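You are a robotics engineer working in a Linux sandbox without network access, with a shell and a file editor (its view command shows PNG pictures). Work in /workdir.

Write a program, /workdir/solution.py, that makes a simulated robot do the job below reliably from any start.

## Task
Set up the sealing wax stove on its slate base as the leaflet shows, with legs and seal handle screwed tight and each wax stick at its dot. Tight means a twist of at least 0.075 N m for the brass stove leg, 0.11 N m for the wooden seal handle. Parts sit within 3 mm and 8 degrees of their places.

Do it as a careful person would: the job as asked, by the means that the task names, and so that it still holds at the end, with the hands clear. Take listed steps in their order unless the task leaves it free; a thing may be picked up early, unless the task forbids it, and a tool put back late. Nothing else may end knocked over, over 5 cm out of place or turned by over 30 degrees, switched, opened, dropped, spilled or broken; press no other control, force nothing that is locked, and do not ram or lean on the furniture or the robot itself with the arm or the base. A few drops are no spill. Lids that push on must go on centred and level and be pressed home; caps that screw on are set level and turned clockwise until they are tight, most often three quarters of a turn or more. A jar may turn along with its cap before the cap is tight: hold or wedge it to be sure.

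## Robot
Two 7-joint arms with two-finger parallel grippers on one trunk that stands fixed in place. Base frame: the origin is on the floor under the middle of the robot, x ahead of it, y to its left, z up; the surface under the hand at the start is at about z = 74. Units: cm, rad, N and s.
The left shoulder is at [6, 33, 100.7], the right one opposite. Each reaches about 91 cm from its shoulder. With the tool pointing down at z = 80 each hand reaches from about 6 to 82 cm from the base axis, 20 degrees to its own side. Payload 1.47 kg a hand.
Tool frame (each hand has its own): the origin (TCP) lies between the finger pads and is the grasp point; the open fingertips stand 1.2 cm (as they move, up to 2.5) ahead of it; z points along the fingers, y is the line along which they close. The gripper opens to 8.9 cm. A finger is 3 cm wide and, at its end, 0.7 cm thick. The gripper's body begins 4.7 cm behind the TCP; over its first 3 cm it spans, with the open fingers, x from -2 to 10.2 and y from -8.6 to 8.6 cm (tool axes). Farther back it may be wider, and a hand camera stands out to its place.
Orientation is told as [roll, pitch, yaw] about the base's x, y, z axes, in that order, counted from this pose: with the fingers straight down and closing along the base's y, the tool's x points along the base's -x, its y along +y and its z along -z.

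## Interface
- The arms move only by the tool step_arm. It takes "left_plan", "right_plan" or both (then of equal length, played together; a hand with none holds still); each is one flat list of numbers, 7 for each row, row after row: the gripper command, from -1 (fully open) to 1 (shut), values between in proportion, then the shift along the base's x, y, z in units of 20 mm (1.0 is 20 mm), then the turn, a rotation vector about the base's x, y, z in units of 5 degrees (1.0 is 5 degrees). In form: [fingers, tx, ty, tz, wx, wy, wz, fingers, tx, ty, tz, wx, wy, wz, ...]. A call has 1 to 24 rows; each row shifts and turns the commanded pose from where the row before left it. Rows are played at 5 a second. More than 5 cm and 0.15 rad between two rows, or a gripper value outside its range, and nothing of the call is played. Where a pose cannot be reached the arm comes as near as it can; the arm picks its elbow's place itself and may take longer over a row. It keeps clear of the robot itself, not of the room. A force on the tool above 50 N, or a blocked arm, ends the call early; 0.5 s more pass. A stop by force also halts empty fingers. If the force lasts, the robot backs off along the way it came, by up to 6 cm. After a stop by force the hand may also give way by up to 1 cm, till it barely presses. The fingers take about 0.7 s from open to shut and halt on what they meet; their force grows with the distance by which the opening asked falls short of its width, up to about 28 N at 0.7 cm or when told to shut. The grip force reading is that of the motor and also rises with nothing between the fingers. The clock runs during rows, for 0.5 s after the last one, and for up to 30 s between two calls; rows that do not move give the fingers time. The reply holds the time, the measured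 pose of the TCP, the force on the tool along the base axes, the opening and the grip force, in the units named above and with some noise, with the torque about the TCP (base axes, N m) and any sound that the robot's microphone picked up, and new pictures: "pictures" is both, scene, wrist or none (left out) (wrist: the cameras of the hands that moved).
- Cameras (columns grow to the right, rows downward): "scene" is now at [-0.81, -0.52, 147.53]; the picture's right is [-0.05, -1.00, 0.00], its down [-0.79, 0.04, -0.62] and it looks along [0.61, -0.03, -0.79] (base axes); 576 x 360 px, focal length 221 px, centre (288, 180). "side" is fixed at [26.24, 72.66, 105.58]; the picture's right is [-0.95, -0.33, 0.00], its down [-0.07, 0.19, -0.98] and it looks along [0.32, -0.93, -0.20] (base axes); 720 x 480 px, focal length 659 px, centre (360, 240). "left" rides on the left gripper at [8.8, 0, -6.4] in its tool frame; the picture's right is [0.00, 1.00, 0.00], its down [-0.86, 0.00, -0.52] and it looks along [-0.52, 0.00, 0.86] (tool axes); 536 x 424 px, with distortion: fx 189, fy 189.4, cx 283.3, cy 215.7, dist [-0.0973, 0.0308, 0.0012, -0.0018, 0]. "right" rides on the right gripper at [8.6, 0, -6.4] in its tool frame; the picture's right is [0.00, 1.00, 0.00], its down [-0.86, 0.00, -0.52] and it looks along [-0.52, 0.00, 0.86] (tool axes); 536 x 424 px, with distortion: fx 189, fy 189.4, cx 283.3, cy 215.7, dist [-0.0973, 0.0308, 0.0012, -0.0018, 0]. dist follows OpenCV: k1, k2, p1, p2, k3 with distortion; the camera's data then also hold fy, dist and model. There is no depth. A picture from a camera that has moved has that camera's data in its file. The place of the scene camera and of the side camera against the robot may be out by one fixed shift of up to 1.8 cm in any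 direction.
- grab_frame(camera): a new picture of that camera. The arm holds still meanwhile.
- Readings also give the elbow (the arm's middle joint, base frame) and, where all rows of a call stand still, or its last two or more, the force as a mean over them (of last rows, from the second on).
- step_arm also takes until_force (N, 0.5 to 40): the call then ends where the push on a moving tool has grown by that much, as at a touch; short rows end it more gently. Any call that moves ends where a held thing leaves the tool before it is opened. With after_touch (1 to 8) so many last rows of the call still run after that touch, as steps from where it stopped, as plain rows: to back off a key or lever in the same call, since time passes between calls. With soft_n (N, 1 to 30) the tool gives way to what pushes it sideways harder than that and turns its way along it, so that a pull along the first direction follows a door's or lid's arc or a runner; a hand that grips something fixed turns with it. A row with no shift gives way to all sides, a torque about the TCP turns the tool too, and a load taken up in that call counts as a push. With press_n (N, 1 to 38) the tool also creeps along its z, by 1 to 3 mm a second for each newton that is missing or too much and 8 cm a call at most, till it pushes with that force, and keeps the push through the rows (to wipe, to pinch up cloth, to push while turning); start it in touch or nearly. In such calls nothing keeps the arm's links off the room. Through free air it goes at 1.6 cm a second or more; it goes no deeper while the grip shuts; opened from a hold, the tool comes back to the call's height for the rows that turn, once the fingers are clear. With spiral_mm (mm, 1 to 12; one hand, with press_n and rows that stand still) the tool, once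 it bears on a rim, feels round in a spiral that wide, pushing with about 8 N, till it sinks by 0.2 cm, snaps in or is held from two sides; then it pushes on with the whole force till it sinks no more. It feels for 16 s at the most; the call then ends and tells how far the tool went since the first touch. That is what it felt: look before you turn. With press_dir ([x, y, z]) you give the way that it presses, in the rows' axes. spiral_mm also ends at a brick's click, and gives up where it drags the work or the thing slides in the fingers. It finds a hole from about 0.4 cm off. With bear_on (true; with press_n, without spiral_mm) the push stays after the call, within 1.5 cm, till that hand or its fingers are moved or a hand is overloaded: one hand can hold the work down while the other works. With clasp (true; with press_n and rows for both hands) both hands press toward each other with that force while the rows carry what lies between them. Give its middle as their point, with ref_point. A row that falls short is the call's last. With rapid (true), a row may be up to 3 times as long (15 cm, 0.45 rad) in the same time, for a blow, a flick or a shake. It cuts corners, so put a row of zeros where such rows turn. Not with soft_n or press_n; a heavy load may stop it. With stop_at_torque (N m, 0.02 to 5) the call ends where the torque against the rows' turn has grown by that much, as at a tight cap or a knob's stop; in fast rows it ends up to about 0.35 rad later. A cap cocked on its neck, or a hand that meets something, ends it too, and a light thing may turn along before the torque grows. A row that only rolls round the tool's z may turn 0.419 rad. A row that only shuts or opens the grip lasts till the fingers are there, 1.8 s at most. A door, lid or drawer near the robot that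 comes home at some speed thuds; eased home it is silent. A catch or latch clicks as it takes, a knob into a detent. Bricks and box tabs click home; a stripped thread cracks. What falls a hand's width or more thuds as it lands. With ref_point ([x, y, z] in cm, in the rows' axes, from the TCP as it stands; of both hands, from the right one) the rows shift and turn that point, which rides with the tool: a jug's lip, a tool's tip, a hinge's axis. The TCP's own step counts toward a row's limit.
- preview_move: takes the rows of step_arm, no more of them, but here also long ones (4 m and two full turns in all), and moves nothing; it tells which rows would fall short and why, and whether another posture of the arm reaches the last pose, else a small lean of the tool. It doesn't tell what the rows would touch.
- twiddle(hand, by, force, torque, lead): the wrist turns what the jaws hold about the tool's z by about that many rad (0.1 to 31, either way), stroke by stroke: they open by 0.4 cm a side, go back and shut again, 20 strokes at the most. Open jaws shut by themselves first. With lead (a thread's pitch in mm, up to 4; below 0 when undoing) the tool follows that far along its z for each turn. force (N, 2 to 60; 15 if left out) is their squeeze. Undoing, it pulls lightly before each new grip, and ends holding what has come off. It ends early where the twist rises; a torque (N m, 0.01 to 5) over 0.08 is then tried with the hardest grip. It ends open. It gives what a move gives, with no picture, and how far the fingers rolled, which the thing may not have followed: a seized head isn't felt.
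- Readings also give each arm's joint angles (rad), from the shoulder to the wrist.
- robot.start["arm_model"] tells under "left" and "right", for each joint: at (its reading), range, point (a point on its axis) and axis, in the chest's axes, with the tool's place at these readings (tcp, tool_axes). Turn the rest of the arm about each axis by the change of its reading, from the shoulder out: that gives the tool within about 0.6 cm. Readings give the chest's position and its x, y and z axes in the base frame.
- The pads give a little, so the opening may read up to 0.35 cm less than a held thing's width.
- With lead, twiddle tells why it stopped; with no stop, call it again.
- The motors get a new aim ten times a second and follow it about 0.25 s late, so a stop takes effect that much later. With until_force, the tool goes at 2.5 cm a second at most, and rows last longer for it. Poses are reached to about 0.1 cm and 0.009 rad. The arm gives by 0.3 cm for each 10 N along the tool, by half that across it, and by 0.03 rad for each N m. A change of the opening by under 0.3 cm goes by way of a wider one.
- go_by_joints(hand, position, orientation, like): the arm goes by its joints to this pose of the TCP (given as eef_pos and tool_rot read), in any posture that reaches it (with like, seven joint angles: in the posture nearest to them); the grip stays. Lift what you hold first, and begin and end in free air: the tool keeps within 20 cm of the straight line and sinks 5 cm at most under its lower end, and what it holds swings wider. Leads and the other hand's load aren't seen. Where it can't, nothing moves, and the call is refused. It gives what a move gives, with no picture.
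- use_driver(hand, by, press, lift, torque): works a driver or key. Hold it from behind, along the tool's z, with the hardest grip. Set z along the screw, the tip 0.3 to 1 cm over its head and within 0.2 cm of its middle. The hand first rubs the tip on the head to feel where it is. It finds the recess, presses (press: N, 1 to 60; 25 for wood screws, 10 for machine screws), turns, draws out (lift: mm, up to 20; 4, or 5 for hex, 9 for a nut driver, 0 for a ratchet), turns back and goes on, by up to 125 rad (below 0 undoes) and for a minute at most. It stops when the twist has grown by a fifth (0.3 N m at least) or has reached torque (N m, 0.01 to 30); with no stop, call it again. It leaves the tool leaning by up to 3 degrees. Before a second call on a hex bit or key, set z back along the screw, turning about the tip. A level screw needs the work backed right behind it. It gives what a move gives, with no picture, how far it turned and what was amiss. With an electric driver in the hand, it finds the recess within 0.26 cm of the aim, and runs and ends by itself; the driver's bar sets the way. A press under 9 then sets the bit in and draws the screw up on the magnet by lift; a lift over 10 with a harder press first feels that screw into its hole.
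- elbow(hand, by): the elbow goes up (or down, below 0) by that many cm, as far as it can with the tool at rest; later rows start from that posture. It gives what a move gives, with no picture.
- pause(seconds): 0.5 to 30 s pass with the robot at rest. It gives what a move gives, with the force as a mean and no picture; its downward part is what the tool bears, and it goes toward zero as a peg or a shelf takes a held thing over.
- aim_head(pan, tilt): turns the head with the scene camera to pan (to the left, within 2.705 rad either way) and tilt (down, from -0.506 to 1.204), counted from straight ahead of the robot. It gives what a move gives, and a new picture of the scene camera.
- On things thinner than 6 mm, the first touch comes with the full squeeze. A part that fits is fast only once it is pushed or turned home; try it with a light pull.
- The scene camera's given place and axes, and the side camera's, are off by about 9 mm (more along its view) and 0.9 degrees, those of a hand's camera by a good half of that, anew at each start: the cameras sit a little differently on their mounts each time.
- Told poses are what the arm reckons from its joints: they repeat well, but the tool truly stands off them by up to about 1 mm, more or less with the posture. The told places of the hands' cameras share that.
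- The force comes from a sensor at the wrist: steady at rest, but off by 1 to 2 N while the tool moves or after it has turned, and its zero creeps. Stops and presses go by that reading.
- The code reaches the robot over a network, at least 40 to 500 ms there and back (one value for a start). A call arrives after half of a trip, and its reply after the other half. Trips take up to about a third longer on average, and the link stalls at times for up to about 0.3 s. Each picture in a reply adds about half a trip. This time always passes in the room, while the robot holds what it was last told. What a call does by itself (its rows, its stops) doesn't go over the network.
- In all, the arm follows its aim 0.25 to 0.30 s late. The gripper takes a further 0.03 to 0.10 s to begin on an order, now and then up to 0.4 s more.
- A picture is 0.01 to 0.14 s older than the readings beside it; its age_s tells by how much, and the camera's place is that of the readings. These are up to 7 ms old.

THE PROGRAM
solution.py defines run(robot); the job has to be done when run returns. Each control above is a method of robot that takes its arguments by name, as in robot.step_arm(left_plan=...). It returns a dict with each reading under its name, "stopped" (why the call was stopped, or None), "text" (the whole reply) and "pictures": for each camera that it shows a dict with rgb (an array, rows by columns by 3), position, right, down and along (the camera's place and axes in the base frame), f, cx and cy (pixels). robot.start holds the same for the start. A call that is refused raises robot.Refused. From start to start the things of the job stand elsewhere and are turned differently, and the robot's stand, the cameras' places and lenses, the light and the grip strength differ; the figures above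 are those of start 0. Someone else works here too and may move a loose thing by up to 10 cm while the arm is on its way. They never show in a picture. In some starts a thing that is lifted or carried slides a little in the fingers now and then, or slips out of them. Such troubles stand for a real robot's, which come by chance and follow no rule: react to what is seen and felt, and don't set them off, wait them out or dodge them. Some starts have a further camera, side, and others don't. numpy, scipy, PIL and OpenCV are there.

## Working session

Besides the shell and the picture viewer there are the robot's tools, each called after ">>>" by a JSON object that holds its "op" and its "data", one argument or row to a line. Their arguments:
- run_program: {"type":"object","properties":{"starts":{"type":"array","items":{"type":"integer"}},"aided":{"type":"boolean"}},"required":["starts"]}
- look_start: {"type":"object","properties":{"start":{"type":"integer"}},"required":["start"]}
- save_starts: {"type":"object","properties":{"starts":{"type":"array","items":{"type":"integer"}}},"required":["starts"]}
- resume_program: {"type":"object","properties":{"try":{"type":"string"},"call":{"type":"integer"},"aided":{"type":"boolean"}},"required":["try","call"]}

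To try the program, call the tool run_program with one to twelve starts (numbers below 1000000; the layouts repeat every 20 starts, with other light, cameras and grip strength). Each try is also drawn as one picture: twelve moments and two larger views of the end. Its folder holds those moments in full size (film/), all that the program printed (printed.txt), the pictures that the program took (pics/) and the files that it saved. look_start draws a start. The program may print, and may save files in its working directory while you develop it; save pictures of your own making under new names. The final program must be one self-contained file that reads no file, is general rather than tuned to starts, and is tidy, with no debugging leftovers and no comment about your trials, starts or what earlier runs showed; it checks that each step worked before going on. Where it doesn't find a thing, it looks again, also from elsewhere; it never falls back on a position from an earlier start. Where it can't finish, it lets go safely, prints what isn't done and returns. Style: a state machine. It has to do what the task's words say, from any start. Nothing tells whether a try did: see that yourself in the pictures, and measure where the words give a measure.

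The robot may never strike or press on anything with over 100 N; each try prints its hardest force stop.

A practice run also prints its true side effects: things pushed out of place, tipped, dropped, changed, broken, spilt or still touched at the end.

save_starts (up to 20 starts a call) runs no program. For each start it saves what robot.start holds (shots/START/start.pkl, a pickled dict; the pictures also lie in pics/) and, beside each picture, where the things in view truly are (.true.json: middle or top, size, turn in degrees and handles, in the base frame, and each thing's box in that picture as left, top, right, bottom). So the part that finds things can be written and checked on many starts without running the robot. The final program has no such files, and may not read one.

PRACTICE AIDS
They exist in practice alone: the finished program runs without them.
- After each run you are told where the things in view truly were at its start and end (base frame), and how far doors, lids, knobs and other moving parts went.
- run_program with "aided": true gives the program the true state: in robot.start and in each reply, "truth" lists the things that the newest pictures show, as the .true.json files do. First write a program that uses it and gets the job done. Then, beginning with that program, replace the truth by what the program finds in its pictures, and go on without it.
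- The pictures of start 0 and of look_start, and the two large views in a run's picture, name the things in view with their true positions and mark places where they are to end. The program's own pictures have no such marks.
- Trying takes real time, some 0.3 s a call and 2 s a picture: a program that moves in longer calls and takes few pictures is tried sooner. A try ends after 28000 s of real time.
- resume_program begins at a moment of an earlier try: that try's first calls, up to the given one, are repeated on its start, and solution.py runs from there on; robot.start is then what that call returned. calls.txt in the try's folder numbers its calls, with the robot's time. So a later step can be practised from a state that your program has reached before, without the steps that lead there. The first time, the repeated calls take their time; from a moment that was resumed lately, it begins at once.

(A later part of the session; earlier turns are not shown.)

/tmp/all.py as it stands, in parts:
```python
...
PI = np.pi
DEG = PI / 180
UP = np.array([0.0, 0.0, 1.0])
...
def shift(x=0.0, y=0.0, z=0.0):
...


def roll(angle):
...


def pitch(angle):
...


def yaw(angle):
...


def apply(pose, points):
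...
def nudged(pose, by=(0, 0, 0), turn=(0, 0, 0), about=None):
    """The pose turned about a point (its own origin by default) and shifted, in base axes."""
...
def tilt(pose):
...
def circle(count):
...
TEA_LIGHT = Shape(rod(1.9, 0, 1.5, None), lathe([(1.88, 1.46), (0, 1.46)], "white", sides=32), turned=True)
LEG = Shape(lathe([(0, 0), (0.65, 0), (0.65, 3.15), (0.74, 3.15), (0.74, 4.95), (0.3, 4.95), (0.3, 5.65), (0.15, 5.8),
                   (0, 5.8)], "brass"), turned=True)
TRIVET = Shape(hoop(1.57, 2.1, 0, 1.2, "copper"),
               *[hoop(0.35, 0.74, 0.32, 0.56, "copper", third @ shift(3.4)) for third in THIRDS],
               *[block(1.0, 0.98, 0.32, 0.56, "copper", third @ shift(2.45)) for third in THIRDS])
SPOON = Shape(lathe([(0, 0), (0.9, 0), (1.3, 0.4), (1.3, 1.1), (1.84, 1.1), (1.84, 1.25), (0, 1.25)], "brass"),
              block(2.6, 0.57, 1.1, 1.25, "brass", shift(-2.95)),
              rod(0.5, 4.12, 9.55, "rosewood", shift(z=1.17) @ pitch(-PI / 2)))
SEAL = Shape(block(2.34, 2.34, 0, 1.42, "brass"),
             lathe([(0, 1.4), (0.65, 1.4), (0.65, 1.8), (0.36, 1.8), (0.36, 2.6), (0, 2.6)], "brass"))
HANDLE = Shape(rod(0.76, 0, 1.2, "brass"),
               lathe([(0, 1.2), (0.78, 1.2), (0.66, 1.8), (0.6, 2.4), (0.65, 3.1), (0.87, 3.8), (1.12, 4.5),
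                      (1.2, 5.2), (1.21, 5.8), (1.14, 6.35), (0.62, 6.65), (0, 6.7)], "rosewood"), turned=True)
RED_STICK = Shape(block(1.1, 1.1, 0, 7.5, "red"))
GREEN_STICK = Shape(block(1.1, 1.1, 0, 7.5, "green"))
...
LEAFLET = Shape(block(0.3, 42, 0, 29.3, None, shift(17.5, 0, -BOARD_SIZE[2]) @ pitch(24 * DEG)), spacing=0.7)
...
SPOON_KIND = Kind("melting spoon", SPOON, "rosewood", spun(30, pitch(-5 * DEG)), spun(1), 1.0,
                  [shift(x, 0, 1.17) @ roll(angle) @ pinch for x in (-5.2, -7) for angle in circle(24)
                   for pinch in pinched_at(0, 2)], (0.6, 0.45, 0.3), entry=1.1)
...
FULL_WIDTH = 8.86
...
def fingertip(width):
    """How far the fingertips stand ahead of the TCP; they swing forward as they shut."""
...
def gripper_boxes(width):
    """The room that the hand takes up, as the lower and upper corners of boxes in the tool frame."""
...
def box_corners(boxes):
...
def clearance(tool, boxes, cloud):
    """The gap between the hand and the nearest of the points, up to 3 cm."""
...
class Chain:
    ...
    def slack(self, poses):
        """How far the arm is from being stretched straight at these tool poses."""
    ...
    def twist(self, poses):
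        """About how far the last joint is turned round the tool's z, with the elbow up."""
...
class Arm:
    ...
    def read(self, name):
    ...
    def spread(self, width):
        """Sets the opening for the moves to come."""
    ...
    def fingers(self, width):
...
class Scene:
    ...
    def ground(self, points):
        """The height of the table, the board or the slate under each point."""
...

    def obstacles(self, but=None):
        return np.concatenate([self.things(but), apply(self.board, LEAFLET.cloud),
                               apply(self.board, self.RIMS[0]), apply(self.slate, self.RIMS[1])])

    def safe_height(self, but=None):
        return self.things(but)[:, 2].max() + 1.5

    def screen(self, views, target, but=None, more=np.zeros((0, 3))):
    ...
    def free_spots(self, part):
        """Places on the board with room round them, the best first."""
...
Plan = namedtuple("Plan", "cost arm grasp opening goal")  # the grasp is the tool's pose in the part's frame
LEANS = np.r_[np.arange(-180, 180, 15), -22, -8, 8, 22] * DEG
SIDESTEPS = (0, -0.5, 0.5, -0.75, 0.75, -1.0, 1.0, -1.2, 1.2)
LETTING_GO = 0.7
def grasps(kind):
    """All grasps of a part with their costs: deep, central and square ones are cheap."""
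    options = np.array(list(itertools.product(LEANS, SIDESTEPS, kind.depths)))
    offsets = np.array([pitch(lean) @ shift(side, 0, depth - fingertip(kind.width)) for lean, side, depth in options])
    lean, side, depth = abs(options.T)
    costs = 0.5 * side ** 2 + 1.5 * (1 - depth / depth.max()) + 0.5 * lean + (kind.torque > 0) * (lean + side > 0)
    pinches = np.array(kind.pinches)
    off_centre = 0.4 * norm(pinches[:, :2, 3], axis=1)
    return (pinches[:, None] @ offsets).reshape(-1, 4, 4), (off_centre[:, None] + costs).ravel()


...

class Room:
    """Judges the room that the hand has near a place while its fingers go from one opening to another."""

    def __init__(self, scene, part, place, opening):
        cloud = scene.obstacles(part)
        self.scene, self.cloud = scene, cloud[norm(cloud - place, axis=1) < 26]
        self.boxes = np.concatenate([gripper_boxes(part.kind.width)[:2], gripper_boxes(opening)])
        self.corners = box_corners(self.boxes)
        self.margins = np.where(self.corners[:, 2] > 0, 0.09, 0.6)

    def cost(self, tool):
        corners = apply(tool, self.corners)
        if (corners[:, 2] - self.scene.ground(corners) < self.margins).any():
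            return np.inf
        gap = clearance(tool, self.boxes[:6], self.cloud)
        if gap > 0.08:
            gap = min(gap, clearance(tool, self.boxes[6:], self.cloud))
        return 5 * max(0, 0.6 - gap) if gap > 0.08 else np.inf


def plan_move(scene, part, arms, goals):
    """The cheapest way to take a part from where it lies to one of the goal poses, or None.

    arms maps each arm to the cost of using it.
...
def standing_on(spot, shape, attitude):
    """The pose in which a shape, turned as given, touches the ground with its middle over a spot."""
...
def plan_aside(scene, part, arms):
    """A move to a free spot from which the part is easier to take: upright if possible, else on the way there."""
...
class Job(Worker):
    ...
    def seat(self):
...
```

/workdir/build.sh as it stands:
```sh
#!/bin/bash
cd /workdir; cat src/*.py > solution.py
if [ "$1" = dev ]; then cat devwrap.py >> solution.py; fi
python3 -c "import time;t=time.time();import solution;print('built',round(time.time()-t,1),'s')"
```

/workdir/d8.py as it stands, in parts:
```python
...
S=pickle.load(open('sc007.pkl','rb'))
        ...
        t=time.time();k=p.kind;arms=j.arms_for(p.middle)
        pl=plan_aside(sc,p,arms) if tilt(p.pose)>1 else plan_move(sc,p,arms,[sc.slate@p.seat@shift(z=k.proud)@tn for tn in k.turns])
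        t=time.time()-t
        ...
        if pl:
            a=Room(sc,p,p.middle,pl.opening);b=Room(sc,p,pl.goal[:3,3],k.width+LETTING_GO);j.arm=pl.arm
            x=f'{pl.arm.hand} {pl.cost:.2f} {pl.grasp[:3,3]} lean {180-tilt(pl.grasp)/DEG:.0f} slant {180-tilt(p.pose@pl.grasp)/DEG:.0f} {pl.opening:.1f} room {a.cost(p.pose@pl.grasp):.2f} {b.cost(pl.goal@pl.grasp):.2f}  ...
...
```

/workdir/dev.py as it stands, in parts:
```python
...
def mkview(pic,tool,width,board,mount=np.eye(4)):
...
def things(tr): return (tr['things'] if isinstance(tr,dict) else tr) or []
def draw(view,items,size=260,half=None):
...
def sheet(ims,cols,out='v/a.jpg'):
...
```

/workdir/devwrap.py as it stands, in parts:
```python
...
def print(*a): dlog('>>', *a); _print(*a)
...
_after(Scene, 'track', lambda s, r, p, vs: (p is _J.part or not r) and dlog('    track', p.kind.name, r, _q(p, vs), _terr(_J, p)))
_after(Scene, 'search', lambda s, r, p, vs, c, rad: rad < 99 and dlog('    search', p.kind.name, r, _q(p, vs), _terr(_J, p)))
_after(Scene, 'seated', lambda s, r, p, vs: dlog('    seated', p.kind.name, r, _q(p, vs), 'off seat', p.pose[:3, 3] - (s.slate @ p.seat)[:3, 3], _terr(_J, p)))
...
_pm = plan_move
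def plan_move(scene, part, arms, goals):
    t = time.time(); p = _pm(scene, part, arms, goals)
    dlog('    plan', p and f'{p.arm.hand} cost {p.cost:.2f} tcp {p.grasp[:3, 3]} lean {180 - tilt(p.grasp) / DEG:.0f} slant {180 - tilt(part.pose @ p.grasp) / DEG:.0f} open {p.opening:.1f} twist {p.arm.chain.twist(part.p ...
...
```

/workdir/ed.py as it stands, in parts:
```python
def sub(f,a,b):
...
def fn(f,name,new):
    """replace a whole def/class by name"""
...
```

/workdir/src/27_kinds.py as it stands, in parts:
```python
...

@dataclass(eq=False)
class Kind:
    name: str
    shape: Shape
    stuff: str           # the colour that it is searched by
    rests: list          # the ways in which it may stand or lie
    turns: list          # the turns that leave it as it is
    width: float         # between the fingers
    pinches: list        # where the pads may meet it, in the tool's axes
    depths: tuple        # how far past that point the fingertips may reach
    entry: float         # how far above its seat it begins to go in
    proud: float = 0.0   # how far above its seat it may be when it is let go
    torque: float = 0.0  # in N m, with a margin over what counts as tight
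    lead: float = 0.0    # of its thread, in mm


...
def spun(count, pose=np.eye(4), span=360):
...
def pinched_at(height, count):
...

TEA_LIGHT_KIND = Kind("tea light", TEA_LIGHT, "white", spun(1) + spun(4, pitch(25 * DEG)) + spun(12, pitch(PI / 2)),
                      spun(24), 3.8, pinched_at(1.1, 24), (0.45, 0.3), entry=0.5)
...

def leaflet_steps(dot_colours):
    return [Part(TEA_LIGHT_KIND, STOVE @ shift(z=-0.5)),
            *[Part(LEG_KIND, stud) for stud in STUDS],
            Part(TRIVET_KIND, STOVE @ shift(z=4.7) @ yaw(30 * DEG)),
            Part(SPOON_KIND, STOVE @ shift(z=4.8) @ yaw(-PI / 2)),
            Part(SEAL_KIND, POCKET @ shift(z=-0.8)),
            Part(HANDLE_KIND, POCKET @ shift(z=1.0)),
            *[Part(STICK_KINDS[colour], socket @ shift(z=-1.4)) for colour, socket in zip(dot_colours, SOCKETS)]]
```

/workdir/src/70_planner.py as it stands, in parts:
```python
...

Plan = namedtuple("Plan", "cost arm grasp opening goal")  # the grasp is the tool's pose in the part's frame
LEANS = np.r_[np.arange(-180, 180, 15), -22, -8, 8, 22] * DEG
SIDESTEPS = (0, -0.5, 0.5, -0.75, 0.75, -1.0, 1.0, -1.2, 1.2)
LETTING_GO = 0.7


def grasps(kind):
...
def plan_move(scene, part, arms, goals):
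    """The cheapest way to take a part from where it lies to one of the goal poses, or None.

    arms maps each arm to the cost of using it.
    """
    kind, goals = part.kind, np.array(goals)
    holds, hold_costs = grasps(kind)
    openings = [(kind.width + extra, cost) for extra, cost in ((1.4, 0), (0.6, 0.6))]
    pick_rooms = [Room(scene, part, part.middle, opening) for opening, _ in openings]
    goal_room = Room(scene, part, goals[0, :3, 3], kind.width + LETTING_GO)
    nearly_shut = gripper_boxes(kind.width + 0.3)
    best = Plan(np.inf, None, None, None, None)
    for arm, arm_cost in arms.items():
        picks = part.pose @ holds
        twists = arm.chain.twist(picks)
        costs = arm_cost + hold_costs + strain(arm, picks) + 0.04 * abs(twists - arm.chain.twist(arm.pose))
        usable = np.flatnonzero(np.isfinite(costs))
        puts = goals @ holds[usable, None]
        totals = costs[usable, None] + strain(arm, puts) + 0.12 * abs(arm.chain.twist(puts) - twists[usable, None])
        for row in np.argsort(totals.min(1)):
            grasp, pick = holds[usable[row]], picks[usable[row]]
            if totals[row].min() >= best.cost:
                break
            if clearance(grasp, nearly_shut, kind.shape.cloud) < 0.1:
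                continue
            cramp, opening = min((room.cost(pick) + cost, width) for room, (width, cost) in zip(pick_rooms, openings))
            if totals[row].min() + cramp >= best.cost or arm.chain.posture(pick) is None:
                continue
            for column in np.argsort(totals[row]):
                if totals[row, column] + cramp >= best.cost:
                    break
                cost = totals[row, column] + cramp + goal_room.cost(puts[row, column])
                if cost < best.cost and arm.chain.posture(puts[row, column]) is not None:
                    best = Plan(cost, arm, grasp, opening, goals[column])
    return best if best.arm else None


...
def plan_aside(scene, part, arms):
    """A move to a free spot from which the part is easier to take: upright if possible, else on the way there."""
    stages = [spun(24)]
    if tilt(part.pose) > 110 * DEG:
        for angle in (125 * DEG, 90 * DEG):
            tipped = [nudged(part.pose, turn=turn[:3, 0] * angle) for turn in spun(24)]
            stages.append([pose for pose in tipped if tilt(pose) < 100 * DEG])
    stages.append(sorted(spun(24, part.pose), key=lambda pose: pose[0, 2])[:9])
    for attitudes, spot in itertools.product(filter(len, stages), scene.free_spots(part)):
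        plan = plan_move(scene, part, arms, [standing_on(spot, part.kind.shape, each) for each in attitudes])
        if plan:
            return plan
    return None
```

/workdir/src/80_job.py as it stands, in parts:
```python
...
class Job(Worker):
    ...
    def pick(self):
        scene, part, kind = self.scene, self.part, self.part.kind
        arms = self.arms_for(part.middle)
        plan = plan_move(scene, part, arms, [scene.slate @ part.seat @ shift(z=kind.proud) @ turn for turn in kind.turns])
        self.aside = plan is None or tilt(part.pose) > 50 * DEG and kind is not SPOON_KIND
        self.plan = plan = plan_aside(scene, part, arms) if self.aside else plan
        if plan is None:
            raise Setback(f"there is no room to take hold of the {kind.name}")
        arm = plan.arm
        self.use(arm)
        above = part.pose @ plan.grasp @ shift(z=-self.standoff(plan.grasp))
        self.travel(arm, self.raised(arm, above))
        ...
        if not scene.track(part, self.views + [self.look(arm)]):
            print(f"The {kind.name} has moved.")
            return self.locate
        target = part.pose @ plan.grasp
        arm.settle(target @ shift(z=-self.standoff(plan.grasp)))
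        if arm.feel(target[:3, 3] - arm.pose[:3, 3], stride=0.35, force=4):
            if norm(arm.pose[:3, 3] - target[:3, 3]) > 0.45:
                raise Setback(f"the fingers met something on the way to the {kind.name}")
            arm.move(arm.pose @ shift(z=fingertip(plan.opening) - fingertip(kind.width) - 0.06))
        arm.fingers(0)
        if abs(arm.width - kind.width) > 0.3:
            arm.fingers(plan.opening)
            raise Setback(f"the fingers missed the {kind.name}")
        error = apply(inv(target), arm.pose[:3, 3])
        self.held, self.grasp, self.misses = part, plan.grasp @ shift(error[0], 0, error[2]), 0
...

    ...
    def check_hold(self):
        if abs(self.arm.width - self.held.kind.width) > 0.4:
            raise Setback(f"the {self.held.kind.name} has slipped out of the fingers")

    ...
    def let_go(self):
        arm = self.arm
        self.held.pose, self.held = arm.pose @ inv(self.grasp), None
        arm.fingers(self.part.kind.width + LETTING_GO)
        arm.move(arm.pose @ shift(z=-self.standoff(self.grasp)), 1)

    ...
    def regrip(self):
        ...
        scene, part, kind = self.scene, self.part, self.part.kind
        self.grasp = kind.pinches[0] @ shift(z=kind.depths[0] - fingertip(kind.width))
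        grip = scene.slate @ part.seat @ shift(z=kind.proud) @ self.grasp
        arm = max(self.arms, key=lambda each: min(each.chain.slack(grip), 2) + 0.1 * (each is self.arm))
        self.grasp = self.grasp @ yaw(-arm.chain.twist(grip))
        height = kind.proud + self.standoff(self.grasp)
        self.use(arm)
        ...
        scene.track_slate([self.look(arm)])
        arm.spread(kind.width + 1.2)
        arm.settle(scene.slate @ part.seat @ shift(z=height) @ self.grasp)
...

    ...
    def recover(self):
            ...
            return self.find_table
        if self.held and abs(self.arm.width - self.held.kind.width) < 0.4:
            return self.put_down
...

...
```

```bash
cd /workdir && python3 - <<'EOF'
from ed import *
fn('60','obstacles','''
    def obstacles(self, but=None):
        return np.concatenate([self.things(but), apply(self.board, LEAFLET.cloud)])

    def rims(self):
        return np.concatenate([apply(self.board, self.RIMS[0]), apply(self.slate, self.RIMS[1])])
''')
fn('70','Room','''
class Room:
    """Judges the room that the hand has near a place while its fingers go from one opening to another."""

    def __init__(self, scene, part, place, opening):
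        self.scene = scene
        self.rims, things = (cloud[norm(cloud - place, axis=1) < reach]
                             for cloud, reach in ((scene.rims(), 12), (scene.obstacles(part), 26)))
        self.cloud = np.concatenate([things, self.rims - 0.45 * UP])
        self.boxes = np.concatenate([gripper_boxes(part.kind.width)[:2], gripper_boxes(opening)])
        self.corners = box_corners(self.boxes)
        self.margins = np.where(self.corners[:, 2] > 0, 0.09, 0.6)

    def cost(self, tool):
        corners = apply(tool, self.corners)
        if ((corners[:, 2] - self.scene.ground(corners) < self.margins).any()
                or clearance(tool, self.boxes[:6], self.rims) < 0.08):
            return np.inf
        gap = clearance(tool, self.boxes[:6], self.cloud)
        if gap > 0.08:
            gap = min(gap, clearance(tool, self.boxes[6:], self.cloud))
        return 5 * max(0, 0.6 - gap) if gap > 0.08 else np.inf
''')
sub('27','for x in (-5.2, -7) for','for x in (-5, -6, -7.5) for')
sub('70','''    off_centre = 0.4 * norm(pinches[:, :2, 3], axis=1)
''','''    off_centre = 0.4 * (norm(pinches[:, :2, 3], axis=1) - norm(pinches[0, :2, 3]))
''')
EOF
python3 d8.py | grep -v "stove leg"; cat > d7.py <<'EOF'
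from dev import *
cal=pickle.load(open('cal007.pkl','rb'));S=pickle.load(open('sc007.pkl','rb'))
ims=[]
for s in (20,32,37):
    D=pickle.load(open(f'runs/007_start{s}/data.pkl','rb'))
    for tag,c,T,w,p,tr in D:
        if 'spoon' in tag:
            v=mkview(p,T,w,cal[s,c][1],cal[s,c][0]);v.pose=nudged(v.pose,S[s][1][:3,3]-cal[s,c][2][:3,3]);ims.append(draw(v,[(SPOON,S[s][2][5])],360))
sheet(ims,3)
EOF
python3 d7.py
```

```text
20 [ 57.33 -12.03  75.2 ]
   tea light [16. 33. -0.] t0 left 1.07 [-0.75  0.    3.11] lean 0 slant 0 5.2 room 0.00 0.00 strain 0.00 0.27 1.4s
   trivet [-15.  24.  -0.] t16 left 1.00 [-0.26  0.45  2.92] lean 15 slant 15 5.6 room 0.00 0.00 strain 0.11 0.10 0.5s
   melting spoon [-13.  -1.   0.] t28 right 2.06 [-4.69  0.57  3.31] lean 17 slant 16 2.4 room 0.24 0.00 strain 0.11 0.34 1.3s
27 [62.22 -6.83 75.05]
   tea light [-14.  24.   0.] t25 left 1.94 [0.24 0.88 3.25] lean 8 slant 24 5.2 room 0.00 0.00 strain 0.27 0.41 3.7s
   trivet [16. 29. -1.] t0 left 1.27 [-0.26 -0.45  2.92] lean 15 slant 15 5.6 room 0.00 0.00 strain 0.10 0.31 0.4s
   seal [  1. -16.   1.] t0 right 1.23 [0.   0.75 3.39] lean 0 slant 0 3.8 room 0.00 0.00 strain 0.00 0.00 0.7s
28 [62.16  3.28 75.17]
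   trivet [-11.   1.   1.] t0 left 1.44 [-0.6   1.04  2.72] lean 0 slant 0 4.8 room 0.00 0.00 strain 0.00 0.00 9.8s
   melting spoon [-11. -10.   1.] t5 left 1.15 [-5.    0.    3.11] lean 0 slant 5 2.4 room 0.00 0.00 strain 0.01 0.00 0.5s
   seal handle [ -6. -35.  -0.] t85 right 3.75 [-1.54  0.    6.16] lean 30 slant 55 3.8 room 0.00 0.00 strain 1.38 0.41 0.3s
31 [ 57.28 -16.78  75.15]
   tea light [-15.  15.  -0.] t0 right 1.98 [-0.72  0.19  3.11] lean 0 slant 0 5.2 room 0.00 0.00 strain 0.00 0.00 3.5s
   trivet [12. 35. -1.] t0 left 1.28 [-0.14 -0.25  2.97] lean 22 slant 22 5.6 room 0.00 0.00 strain 0.22 0.24 0.8s
   melting spoon [-6.  2.  1.] t5 left 4.15 [-4.5  -0.58  3.33] lean 15 slant 16 1.6 room 2.14 0.00 strain 0.11 0.10 15.5s
   seal [-14. -22.   0.] t35 right 1.24 [-0.   -0.    3.24] lean 0 slant 35 3.8 room 0.00 0.00 strain 0.57 0.00 0.1s
32 [57.18  2.96 75.15]
   trivet [ 0. 33. -0.] t15 left 0.95 [-0.6  -1.04  2.72] lean 0 slant 15 5.6 room 0.00 0.00 strain 0.10 0.00 1.3s
   melting spoon [-12. -31.  -0.] t16  17.6s
37 [42.11 -2.12 75.08]
   melting spoon [ 13. -30.  -0.] t36 right 4.16 [-5.45  1.08  3.05] lean 31 slant 6 1.6 room 1.50 0.00 strain 0.01 0.44 7.7s
```

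View /workdir/v/a.jpg

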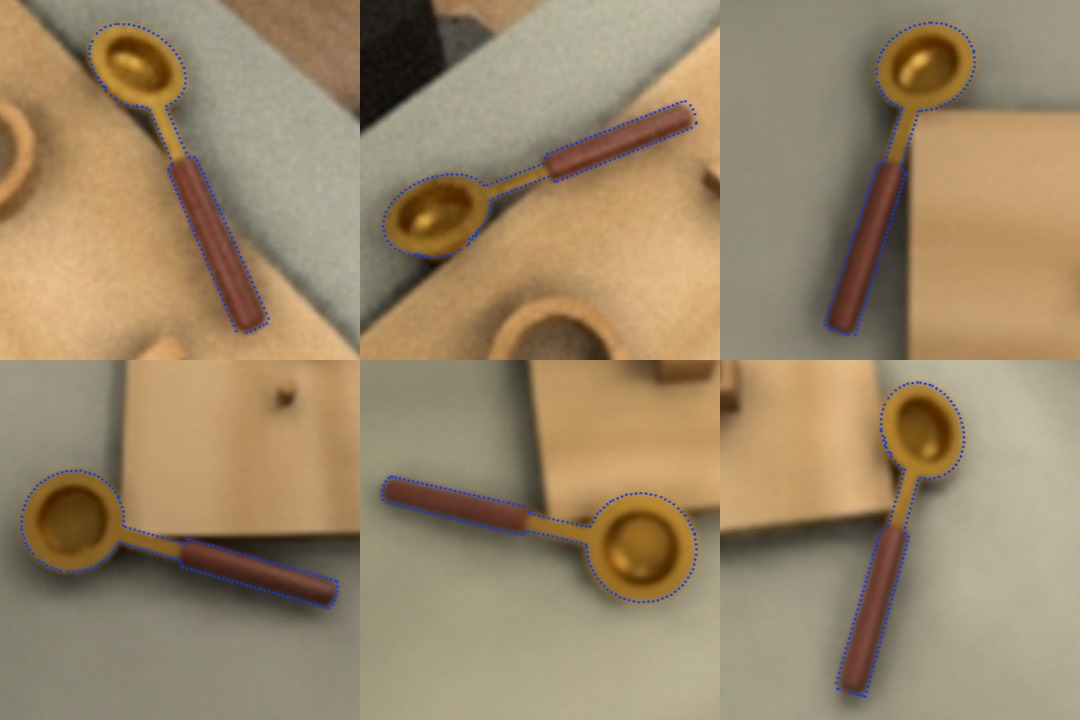

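```bash
cd /workdir && python3 - <<'EOF'
from ed import *
sub('27','''@dataclass(eq=False)
class Kind:''','''@dataclass(eq=False)
class Grip:
    width: float         # between the fingers
    pinches: list        # where the pads may meet the part, in the tool's axes
    depths: tuple        # how far past that point the fingertips may reach


@dataclass(eq=False)
class Kind:''')
sub('27','''    width: float         # between the fingers
    pinches: list        # where the pads may meet it, in the tool's axes
    depths: tuple        # how far past that point the fingertips may reach
    entry''','''    grips: list          # the first is for seating it, the others only for getting it out of a corner
    entry''')
s=open('src/27_kinds.py').read()
a=s.index('TEA_LIGHT_KIND = ');b=s.index('def leaflet_steps')
s=s[:a]+'''def end_to_end(length):
    return Grip(length, spun(24, shift(z=length / 2) @ roll(PI / 2)), (0.5, 0.3))


TEA_LIGHT_KIND = Kind(
    "tea light", TEA_LIGHT, "white", spun(1) + spun(4, pitch(25 * DEG)) + spun(12, pitch(PI / 2)), spun(24),
    [Grip(3.8, pinched_at(1.1, 24), (0.45, 0.3))], entry=0.5)
LEG_KIND = Kind(
    "stove leg", LEG, "brass", spun(1) + spun(24, pitch(PI / 2)), spun(24),
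    [Grip(1.44, pinched_at(4.05, 24), (1.1, 0.5, 0.3)), end_to_end(5.8)], entry=1.0, proud=0.3, torque=0.115, lead=1.0)
TRIVET_KIND = Kind(
    "trivet", TRIVET, "copper", spun(8, span=120), spun(3),
    [Grip(4.2, pinched_at(1.0, 36), (0.7, 0.5, 0.3))], entry=0.8)
SPOON_KIND = Kind(
    "melting spoon", SPOON, "rosewood", spun(30, pitch(-5 * DEG)), spun(1),
    [Grip(1.0, [shift(x, 0, 1.17) @ roll(angle) @ pinch for x in (-5, -6, -7.5) for angle in circle(24)
                for pinch in pinched_at(0, 2)], (0.6, 0.45, 0.3)),
     Grip(3.68, pinched_at(1.17, 24), (0.7, 0.4))], entry=1.1)
SEAL_KIND = Kind(
    "seal", SEAL, "brass", spun(4, span=90) + spun(12, pitch(PI / 2)) + spun(12, pitch(125 * DEG)), spun(4),
    [Grip(2.4, pinched_at(1.15, 4), (0.45, 0.3)), Grip(0.72, pinched_at(2.3, 12), (0.4,))], entry=0.8, proud=0.2)
HANDLE_KIND = Kind(
    "seal handle", HANDLE, "rosewood", spun(1) + spun(24, pitch(85 * DEG)), spun(24),
    [Grip(2.44, pinched_at(5.5, 24), (1.2, 0.75, 0.5)), end_to_end(6.7)], entry=0.8, proud=0.36, torque=0.165, lead=1.25)
STICK_KINDS = {colour: Kind(
    f"{colour} wax stick", shape, colour, spun(3, span=90) + spun(12, pitch(PI / 2), 180), spun(4),
    [Grip(1.1, pinched_at(5.6, 4), (1.2, 0.45, 0.25)), end_to_end(7.5)], entry=1.4)
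    for colour, shape in (("red", RED_STICK), ("green", GREEN_STICK))}


'''+s[b:]
open('src/27_kinds.py','w').write(s)
sub('70','"cost arm grasp opening goal")','"cost arm grasp width opening goal")')
fn('70','grasps','''
def grasps(grip, screwed):
    """All grasps of one kind with their costs: deep, central and square ones are cheap."""
    options = np.array(list(itertools.product(LEANS, SIDESTEPS, grip.depths)))
    offsets = np.array([pitch(lean) @ shift(side, 0, depth - fingertip(grip.width)) for lean, side, depth in options])
    lean, side, depth = abs(options.T)
    costs = 0.5 * side ** 2 + 1.5 * (1 - depth / depth.max()) + 0.5 * lean + screwed * (lean + side > 0)
    pinches = np.array(grip.pinches)
    off_centre = 0.4 * (norm(pinches[:, :2, 3], axis=1) - norm(pinches[0, :2, 3]))
    return (pinches[:, None] @ offsets).reshape(-1, 4, 4), (off_centre[:, None] + costs).ravel()
''')
sub('70','def __init__(self, scene, part, place, opening):','def __init__(self, scene, part, place, width, opening):')
sub('70','gripper_boxes(part.kind.width)[:2]','gripper_boxes(width)[:2]')
sub('70','def plan_move(scene, part, arms, goals):','def plan_move(scene, part, grip, arms, goals):')
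sub('70','''    holds, hold_costs = grasps(kind)
    openings = [(kind.width + extra, cost) for extra, cost in ((1.4, 0), (0.6, 0.6))]
    pick_rooms = [Room(scene, part, part.middle, opening) for opening, _ in openings]
    goal_room = Room(scene, part, goals[0, :3, 3], kind.width + LETTING_GO)
    nearly_shut = gripper_boxes(kind.width + 0.3)
    best = Plan(np.inf, None, None, None, None)
''','''    holds, hold_costs = grasps(grip, kind.torque > 0)
    openings = [(min(grip.width + extra, FULL_WIDTH), cost) for extra, cost in ((1.4, 0), (0.6, 0.6))]
    pick_rooms = [Room(scene, part, part.middle, grip.width, opening) for opening, _ in openings]
    goal_room = Room(scene, part, goals[0, :3, 3], grip.width, grip.width + LETTING_GO)
    nearly_shut = gripper_boxes(grip.width + 0.3)
    best = Plan(HIGHEST_COST, *[None] * 5)
''')
sub('70','Plan(cost, arm, grasp, opening, goals[column])','Plan(cost, arm, grasp, grip.width, opening, goals[column])')
sub('70','LETTING_GO = 0.7\n','LETTING_GO = 0.7\nHIGHEST_COST = 8.0\n')
sub('70','''            if clearance(grasp, nearly_shut, kind.shape.cloud) < 0.1:
                continue
''','''            if clearance(grasp, nearly_shut[:2], kind.shape.cloud) < 0.1 or clearance(grasp, nearly_shut, kind.shape.corners) < 0.1:
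                continue
''')
sub('70','''        usable = np.flatnonzero(np.isfinite(costs))
''','''        tips = box_corners(nearly_shut[:2]) @ picks[:, :3, :3].transpose(0, 2, 1) + picks[:, None, :3, 3]
        usable = np.flatnonzero(np.isfinite(costs) & (tips[..., 2] > scene.ground(tips)).all(1))
''')
sub('70','''    for attitudes, spot in itertools.product(filter(len, stages), scene.free_spots(part)):
        plan = plan_move(scene, part, arms, [standing_on(spot, part.kind.shape, each) for each in attitudes])
''','''    for attitudes, spot, grip in itertools.product(filter(len, stages), scene.free_spots(part), part.kind.grips):
        plan = plan_move(scene, part, grip, arms, [standing_on(spot, part.kind.shape, each) for each in attitudes])
''')
sub('80','''plan = plan_move(scene, part, arms, [scene.slate @ part.seat @ shift(z=kind.proud) @ turn for turn in kind.turns])''','''seats = [scene.slate @ part.seat @ shift(z=kind.proud) @ turn for turn in kind.turns]
        plan = plan_move(scene, part, kind.grips[0], arms, seats)''')
sub('80','fingertip(plan.opening) - fingertip(kind.width)','fingertip(plan.opening) - fingertip(plan.width)')
sub('80','if abs(arm.width - kind.width) > 0.3:','if abs(arm.width - plan.width) > 0.3:')
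sub('80','if abs(self.arm.width - self.held.kind.width) > 0.4:','if abs(self.arm.width - self.plan.width) > 0.4:')
sub('80','arm.fingers(self.part.kind.width + LETTING_GO)','arm.fingers(self.plan.width + LETTING_GO)')
sub('80','''        self.grasp = kind.pinches[0] @ shift(z=kind.depths[0] - fingertip(kind.width))
        grip = scene.slate @ part.seat @ shift(z=kind.proud) @ self.grasp
        arm = max(self.arms, key=lambda each: min(each.chain.slack(grip), 2) + 0.1 * (each is self.arm))
        self.grasp = self.grasp @ yaw(-arm.chain.twist(grip))
''','''        grip = kind.grips[0]
        self.grasp = grip.pinches[0] @ shift(z=grip.depths[0] - fingertip(grip.width))
        tool = scene.slate @ part.seat @ shift(z=kind.proud) @ self.grasp
        arm = max(self.arms, key=lambda each: min(each.chain.slack(tool), 2) + 0.1 * (each is self.arm))
        self.grasp = self.grasp @ yaw(-arm.chain.twist(tool))
''')
sub('80','arm.spread(kind.width + 1.2)','arm.spread(grip.width + 1.2)')
sub('80','abs(self.arm.width - self.held.kind.width) < 0.4','abs(self.arm.width - self.plan.width) < 0.4')
sub('devwrap.py','''def plan_move(scene, part, arms, goals):
    t = time.time(); p = _pm(scene, part, arms, goals)''','''def plan_move(scene, part, grip, arms, goals):
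    t = time.time(); p = _pm(scene, part, grip, arms, goals)''')
sub('d8.py','''pl=plan_aside(sc,p,arms) if tilt(p.pose)>1 else plan_move(sc,p,arms,[sc.slate@p.seat@shift(z=k.proud)@tn for tn in k.turns])''','''pl=(tilt(p.pose)<1 and plan_move(sc,p,k.grips[0],arms,[sc.slate@p.seat@shift(z=k.proud)@tn for tn in k.turns])) or plan_aside(sc,p,arms)''')
sub('d8.py','p.middle,pl.opening);b=Room(sc,p,pl.goal[:3,3],k.width+LETTING_GO)','p.middle,pl.width,pl.opening);b=Room(sc,p,pl.goal[:3,3],pl.width,pl.width+LETTING_GO)')
EOF
grep -n "kind.width\|kind.pinches\|kind.depths" src/*.py; python3 d8.py | grep "spoon\|handle\|trivet"; ./build.sh dev
```

```text
   trivet [-15.  24.  -0.] t16 left 1.00 [-0.26  0.45  2.92] lean 15 slant 15 5.6 room 0.00 0.00 strain 0.11 0.10 0.1s
   melting spoon [-13.  -1.   0.] t28 right 2.06 [-4.69  0.57  3.31] lean 17 slant 16 2.4 room 0.24 0.00 strain 0.11 0.34 0.6s
   trivet [16. 29. -1.] t0 left 1.27 [-0.26 -0.45  2.92] lean 15 slant 15 5.6 room 0.00 0.00 strain 0.10 0.31 0.1s
   trivet [-11.   1.   1.] t0 left 1.44 [-0.6   1.04  2.72] lean 0 slant 0 4.8 room 0.00 0.00 strain 0.00 0.00 3.5s
   melting spoon [-11. -10.   1.] t5 left 1.15 [-5.    0.    3.11] lean 0 slant 5 2.4 room 0.00 0.00 strain 0.01 0.00 0.5s
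   seal handle [ -6. -35.  -0.] t85 right 3.75 [-1.54  0.    6.16] lean 30 slant 55 3.8 room 0.00 0.00 strain 1.38 0.41 0.1s
   trivet [12. 35. -1.] t0 left 1.28 [-0.14 -0.25  2.97] lean 22 slant 22 5.6 room 0.00 0.00 strain 0.22 0.24 0.2s
   melting spoon [-6.  2.  1.] t5 left 4.15 [-4.5  -0.58  3.33] lean 15 slant 16 1.6 room 2.14 0.00 strain 0.11 0.10 3.6s
   trivet [ 0. 33. -0.] t15 left 0.95 [-0.6  -1.04  2.72] lean 0 slant 15 5.6 room 0.00 0.00 strain 0.10 0.00 0.3s
   melting spoon [-12. -31.  -0.] t16 right 1.27 [-0.   -0.    3.24] lean 0 slant 16 5.1 room 0.00 0.00 strain 0.12 0.00 0.7s
   melting spoon [ 13. -30.  -0.] t36 right 4.16 [-5.45  1.08  3.05] lean 31 slant 6 1.6 room 1.50 0.00 strain 0.01 0.44 0.7s
built 0.4 s
```

>>> {"op": "run_program", "data": {
  "starts": [0,2,9],
  "aided": true
}}

```text
start 0: the program ran to its end; ended at 46 s after 26 calls; force stops 0; side effects: none; picture: runs/008_start0/film.png
truly, at the start (base frame, cm): unlit tea light middle [73.1, 20.6, 74.7], turned -86.0 degrees; copper trivet middle [41.9, 11.6, 75.1], turned -141.0 degrees; melting spoon middle [44.8, -11.9, 75.3], turned -110.0 degrees; square brass seal middle [51.3, -22.4, 76.4], turned -81.0 degrees; red wax stick middle [63.2, -30.0, 78.8], turned -90.0 degrees; green wax stick middle [63.2, -37.0, 78.8], turned -90.0 degrees; brass stove leg middle [65.7, 5.5, 78.0], turned -90.0 degrees; brass stove leg middle [65.7, 10.5, 78.0], turned -90.0 degrees; brass stove leg middle [65.7, 15.5, 78.0], turned -90.0 degrees; wooden seal handle middle [53.8, -36.2, 78.4], turned -172.0 degrees; wax stove board middle [57.2, -12.0, 75.3], turned -90.0 degrees; slate stove base middle [62.7, -12.0, 79.4], turned -90.0 degrees
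truly, at the end (base frame, cm): unlit tea light middle [73.1, 20.6, 74.7], turned -86.0 degrees; copper trivet middle [41.9, 11.6, 75.1], turned -141.0 degrees; melting spoon middle [44.8, -11.9, 75.3], turned -110.0 degrees; square brass seal middle [51.3, -22.4, 76.4], turned -81.0 degrees; red wax stick middle [63.2, -30.0, 78.8], turned -90.0 degrees; green wax stick middle [63.2, -37.0, 78.8], turned -90.0 degrees; brass stove leg middle [65.7, 5.5, 78.0], turned -90.0 degrees; brass stove leg middle [65.7, 10.5, 78.0], turned -90.0 degrees; brass stove leg middle [65.7, 15.5, 78.0], turned -90.0 degrees; wooden seal handle middle [53.8, -36.2, 78.4], turned -172.0 degrees; slate stove base middle [62.7, -12.0, 79.4], turned -90.0 degrees; wax stove board middle [57.2, -12.0, 75.3], turned -90.0 degrees; wax stove leaflet middle [84.2, -12.0, 87.3], turned -90.0 degrees
Traceback (most recent call last):
  File "solution.py", line 1586, in run
    try: _run(rec)
         ~~~~^^^^^
  File "solution.py", line 1516, in run
    state = state()
  File "solution.py", line 1561, in new
    r = old(self, *a, **k); fn(self, r, *a, **k); return r
  File "solution.py", line 1287, in find_parts
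    scene.search(part, self.views, scene.board[:3, 3], np.inf, ROUGH_FIT)
    ~~~~~~~~~~~~^^^^^^^^^^^^^^^^^^^^^^^^^^^^^^^^^^^^^^^^^^^^^^^^^^^^^^^^^
  File "solution.py", line 1561, in new
    r = old(self, *a, **k); fn(self, r, *a, **k); return r
                            ~~^^^^^^^^^^^^^^^^^^
TypeError: <lambda>() takes 6 positional arguments but 7 were given

start 2: the program ran to its end; ended at 44 s after 26 calls; force stops 0; side effects: none; picture: runs/008_start2/film.png
truly, at the start (base frame, cm): unlit tea light middle [40.4, 10.8, 75.8], turned 47.0 degrees; copper trivet middle [42.3, -1.1, 75.7], turned -37.0 degrees; melting spoon middle [55.7, -44.4, 75.1], turned -141.0 degrees; square brass seal middle [39.8, -26.5, 76.4], turned -30.0 degrees; red wax stick middle [58.2, -30.0, 78.8], turned -90.0 degrees; green wax stick middle [58.2, -37.0, 78.8], turned -90.0 degrees; brass stove leg middle [60.7, 5.5, 78.0], turned -90.0 degrees; brass stove leg middle [60.7, 10.5, 78.0], turned -90.0 degrees; brass stove leg middle [60.7, 15.5, 78.0], turned -90.0 degrees; wooden seal handle middle [42.6, -34.5, 78.4], turned 121.0 degrees; wax stove board middle [52.2, -12.0, 75.3], turned -90.0 degrees; slate stove base middle [57.7, -12.0, 79.4], turned -90.0 degrees
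truly, at the end (base frame, cm): unlit tea light middle [40.4, 10.8, 75.8], turned 47.0 degrees; copper trivet middle [42.3, -1.1, 75.7], turned -37.0 degrees; melting spoon middle [55.7, -44.4, 75.1], turned -141.0 degrees; square brass seal middle [39.8, -26.5, 76.4], turned -30.0 degrees; red wax stick middle [58.2, -30.0, 78.8], turned -90.0 degrees; green wax stick middle [58.2, -37.0, 78.8], turned -90.0 degrees; brass stove leg middle [60.7, 5.5, 78.0], turned -90.0 degrees; brass stove leg middle [60.7, 10.5, 78.0], turned -90.0 degrees; brass stove leg middle [60.7, 15.5, 78.0], turned -90.0 degrees; wooden seal handle middle [42.6, -34.5, 78.4], turned 121.0 degrees; slate stove base middle [57.7, -12.0, 79.4], turned -90.0 degrees; wax stove board middle [52.2, -12.0, 75.3], turned -90.0 degrees; wax stove leaflet middle [79.2, -12.0, 87.3], turned -90.0 degrees
Traceback (most recent call last):
  File "solution.py", line 1586, in run
    try: _run(rec)
         ~~~~^^^^^
  File "solution.py", line 1516, in run
    state = state()
  File "solution.py", line 1561, in new
    r = old(self, *a, **k); fn(self, r, *a, **k); return r
  File "solution.py", line 1287, in find_parts
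    scene.search(part, self.views, scene.board[:3, 3], np.inf, ROUGH_FIT)
    ~~~~~~~~~~~~^^^^^^^^^^^^^^^^^^^^^^^^^^^^^^^^^^^^^^^^^^^^^^^^^^^^^^^^^
  File "solution.py", line 1561, in new
    r = old(self, *a, **k); fn(self, r, *a, **k); return r
                            ~~^^^^^^^^^^^^^^^^^^
TypeError: <lambda>() takes 6 positional arguments but 7 were given

start 9: the program ran to its end; ended at 44 s after 26 calls; force stops 0; side effects: none; picture: runs/008_start9/film.png
truly, at the start (base frame, cm): unlit tea light middle [61.4, 18.6, 75.3], turned 17.0 degrees; copper trivet middle [58.4, 29.1, 74.6], turned -13.0 degrees; melting spoon middle [40.2, 7.3, 75.7], turned 89.0 degrees; square brass seal middle [32.5, -22.6, 75.3], turned 131.0 degrees; red wax stick middle [53.2, -25.0, 78.8], turned -90.0 degrees; green wax stick middle [53.2, -32.0, 78.8], turned -90.0 degrees; brass stove leg middle [55.7, 10.5, 78.0], turned -90.0 degrees; brass stove leg middle [55.7, 15.5, 78.0], turned -90.0 degrees; brass stove leg middle [55.7, 20.5, 78.0], turned -90.0 degrees; wooden seal handle middle [49.5, -28.9, 78.4], turned -80.0 degrees; wax stove board middle [47.2, -7.0, 75.3], turned -90.0 degrees; slate stove base middle [52.7, -7.0, 79.4], turned -90.0 degrees; wax stove leaflet middle [74.2, -7.0, 87.3], turned -90.0 degrees
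truly, at the end (base frame, cm): unlit tea light middle [61.4, 18.6, 75.3], turned 17.0 degrees; copper trivet middle [58.4, 29.1, 74.6], turned -13.0 degrees; melting spoon middle [40.2, 7.3, 75.7], turned 89.0 degrees; square brass seal middle [32.5, -22.6, 75.3], turned 131.0 degrees; red wax stick middle [53.2, -25.0, 78.8], turned -90.0 degrees; green wax stick middle [53.2, -32.0, 78.8], turned -90.0 degrees; brass stove leg middle [55.7, 10.5, 78.0], turned -90.0 degrees; brass stove leg middle [55.7, 15.5, 78.0], turned -90.0 degrees; brass stove leg middle [55.7, 20.5, 78.0], turned -90.0 degrees; wooden seal handle middle [49.5, -28.9, 78.4], turned -80.0 degrees; slate stove base middle [52.7, -7.0, 79.4], turned -90.0 degrees; wax stove board middle [47.2, -7.0, 75.3], turned -90.0 degrees; wax stove leaflet middle [74.2, -7.0, 87.3], turned -90.0 degrees
Traceback (most recent call last):
  File "solution.py", line 1586, in run
    try: _run(rec)
         ~~~~^^^^^
  File "solution.py", line 1516, in run
    state = state()
  File "solution.py", line 1561, in new
    r = old(self, *a, **k); fn(self, r, *a, **k); return r
  File "solution.py", line 1287, in find_parts
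    scene.search(part, self.views, scene.board[:3, 3], np.inf, ROUGH_FIT)
    ~~~~~~~~~~~~^^^^^^^^^^^^^^^^^^^^^^^^^^^^^^^^^^^^^^^^^^^^^^^^^^^^^^^^^
  File "solution.py", line 1561, in new
    r = old(self, *a, **k); fn(self, r, *a, **k); return r
                            ~~^^^^^^^^^^^^^^^^^^
TypeError: <lambda>() takes 6 positional arguments but 7 were given
```

```bash
cd /workdir && python3 - <<'EOF'
from ed import *
sub('devwrap.py','lambda s, r, p, vs, c, rad: rad','lambda s, r, p, vs, c, rad, *a: rad')
EOF
cat runs/008_start0/log.txt runs/008_start9/log.txt; cat truth.py; ls runs/006_start4; grep -n -i "rolled" -r runs/006_start4/printed.txt | head -2 | cut -c1-400; python3 - <<'EOF'
import pickle
C=pickle.load(open('/workdir/runs/008_start0/calls.pkl','rb'))
for n,kw,r in C[1:7]: print(n,list(r.keys()) if n=='go_by_joints' else '')
p=[r for n,kw,r in C if n=='grab_frame'][0];print(p['pictures'],p.keys())
EOF
```

```text
[0] t=0 cpu=1 find_table 
[5] t=10 cpu=1 calibrate_cameras 
    slate [ 62.8  -11.99  77.06] offset [ 0.13 -0.   -0.08]
>> Traceback (most recent call last):
  File "solution.py", line 1586, in run
    try: _run(rec)
         ~~~~^^^^^
  File "solution.py", line 1516, in run
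    state = state()
  File "solution.py", line 1561, in new
    r = old(self, *a, **k); fn(self, r, *a, **k); return r
  File "solution.py", line 1287, in find_parts
    scene.search(part, self.views, scene.board[:3, 3], np.inf, ROUGH_FIT)
    ~~~~~~~~~~~~^^^^^^^^^^^^^^^^^^^^^^^^^^^^^^^^^^^^^^^^^^^^^^^^^^^^^^^^^
  File "solution.py", line 1561, in new
    r = old(self, *a, **k); fn(self, r, *a, **k); return r
                            ~~^^^^^^^^^^^^^^^^^^
TypeError: <lambda>() takes 6 positional arguments but 7 were given

[0] t=0 cpu=1 find_table 
[5] t=10 cpu=1 calibrate_cameras 
    slate [52.73 -7.05 77.17] offset [ 0.01 -0.08 -0.06]
>> Traceback (most recent call last):
  File "solution.py", line 1586, in run
    try: _run(rec)
         ~~~~^^^^^
  File "solution.py", line 1516, in run
    state = state()
  File "solution.py", line 1561, in new
    r = old(self, *a, **k); fn(self, r, *a, **k); return r
  File "solution.py", line 1287, in find_parts
    scene.search(part, self.views, scene.board[:3, 3], np.inf, ROUGH_FIT)
    ~~~~~~~~~~~~^^^^^^^^^^^^^^^^^^^^^^^^^^^^^^^^^^^^^^^^^^^^^^^^^^^^^^^^^
  File "solution.py", line 1561, in new
    r = old(self, *a, **k); fn(self, r, *a, **k); return r
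                            ~~^^^^^^^^^^^^^^^^^^
TypeError: <lambda>() takes 6 positional arguments but 7 were given

import json,glob,pickle
def truth(s):
    th={}
    for f in sorted(glob.glob(f'shots/{s}/pics/*.true.json')):
        for t in json.load(open(f))['things']:
            th[(t['name'],tuple(t['centre']))]=t
    return [th[k] for k in sorted(th)]
if __name__=='__main__':
  for s in range(20):
    d=pickle.load(open(f'shots/{s}/start.pkl','rb'))
    print('---',s,d['left_eef_pos'],d['right_eef_pos'],d['chest position'],d['head pan, tilt'],list(d['pictures']))
    for t in truth(s):
        print('  ',t['name'][-14:],*t['centre'],'|',*t['size'],'|',int(t['yaw']),t['tilt'],{k:v for k,v in t.items() if k not in('name','centre','size','yaw','tilt','box','foot_top_z')} or '')
calls.txt
film
film.png
pics
printed.txt
solution.py
20:twiddle [55.62  2.52 82.42] [ -0.1   0.4 139.9] F [ 0.  -0.2  0.3] [ 0.03  0.01 -0.01] w 0.0 t: 68.7 / fingers rolled: 0.0 / strokes: 0 / stopped: the jaws are shut, and hold nothing
25:twiddle [49.71  2.45 82.58] [ 0.3  0.6 -0.6] F [1.3 1.1 1.6] [-0.18  0.2  -0.01] w 2.21 t: 146.7 / fingers rolled: 14.992 / strokes: 6
step_arm 
go_by_joints ['stopped', 'text', 't', 'left_eef_pos', 'left_tool_rot', 'left_ft_force', 'left_ft_torque', 'left_gripper_width', 'left_grasp_force', 'left_joint angles', 'left_elbow', 'right_eef_pos', 'right_tool_rot', 'right_ft_force', 'right_ft_torque', 'right_gripper_width', 'right_grasp_force', 'right_joint angles', 'right_elbow', 'chest position', 'chest axes', 'head pan, tilt', 'truth', 'pictures']
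step_arm 
go_by_joints ['stopped', 'text', 't', 'left_eef_pos', 'left_tool_rot', 'left_ft_force', 'left_ft_torque', 'left_gripper_width', 'left_grasp_force', 'left_joint angles', 'left_elbow', 'right_eef_pos', 'right_tool_rot', 'right_ft_force', 'right_ft_torque', 'right_gripper_width', 'right_grasp_force', 'right_joint angles', 'right_elbow', 'chest position', 'chest axes', 'head pan, tilt', 'truth', 'pictures']
aim_head 
go_by_joints ['stopped', 'text', 't', 'left_eef_pos', 'left_tool_rot', 'left_ft_force', 'left_ft_torque', 'left_gripper_width', 'left_grasp_force', 'left_joint angles', 'left_elbow', 'right_eef_pos', 'right_tool_rot', 'right_ft_force', 'right_ft_torque', 'right_gripper_width', 'right_grasp_force', 'right_joint angles', 'right_elbow', 'chest position', 'chest axes', 'head pan, tilt', 'truth', 'pictures']
{'right': {'position': array([ 60.58, -41.33, 105.48]), 'right': array([-0.1486, -0.9889, -0.0027]), 'down': array([-0.8451,  0.1256,  0.5197]), 'along': array([-0.5136,  0.0794, -0.8544]), 'f': 189.0, 'cx': 283.3, 'cy': 215.7, 'fy': 189.4, 'dist': array([-0.0973,  0.0308,  0.0012, -0.0018,  0.    ]), 'model': 'radial', 'age_s': 0.111}} dict_keys(['stopped', 'text', 'taken', 'truth', 'pictures'])
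```

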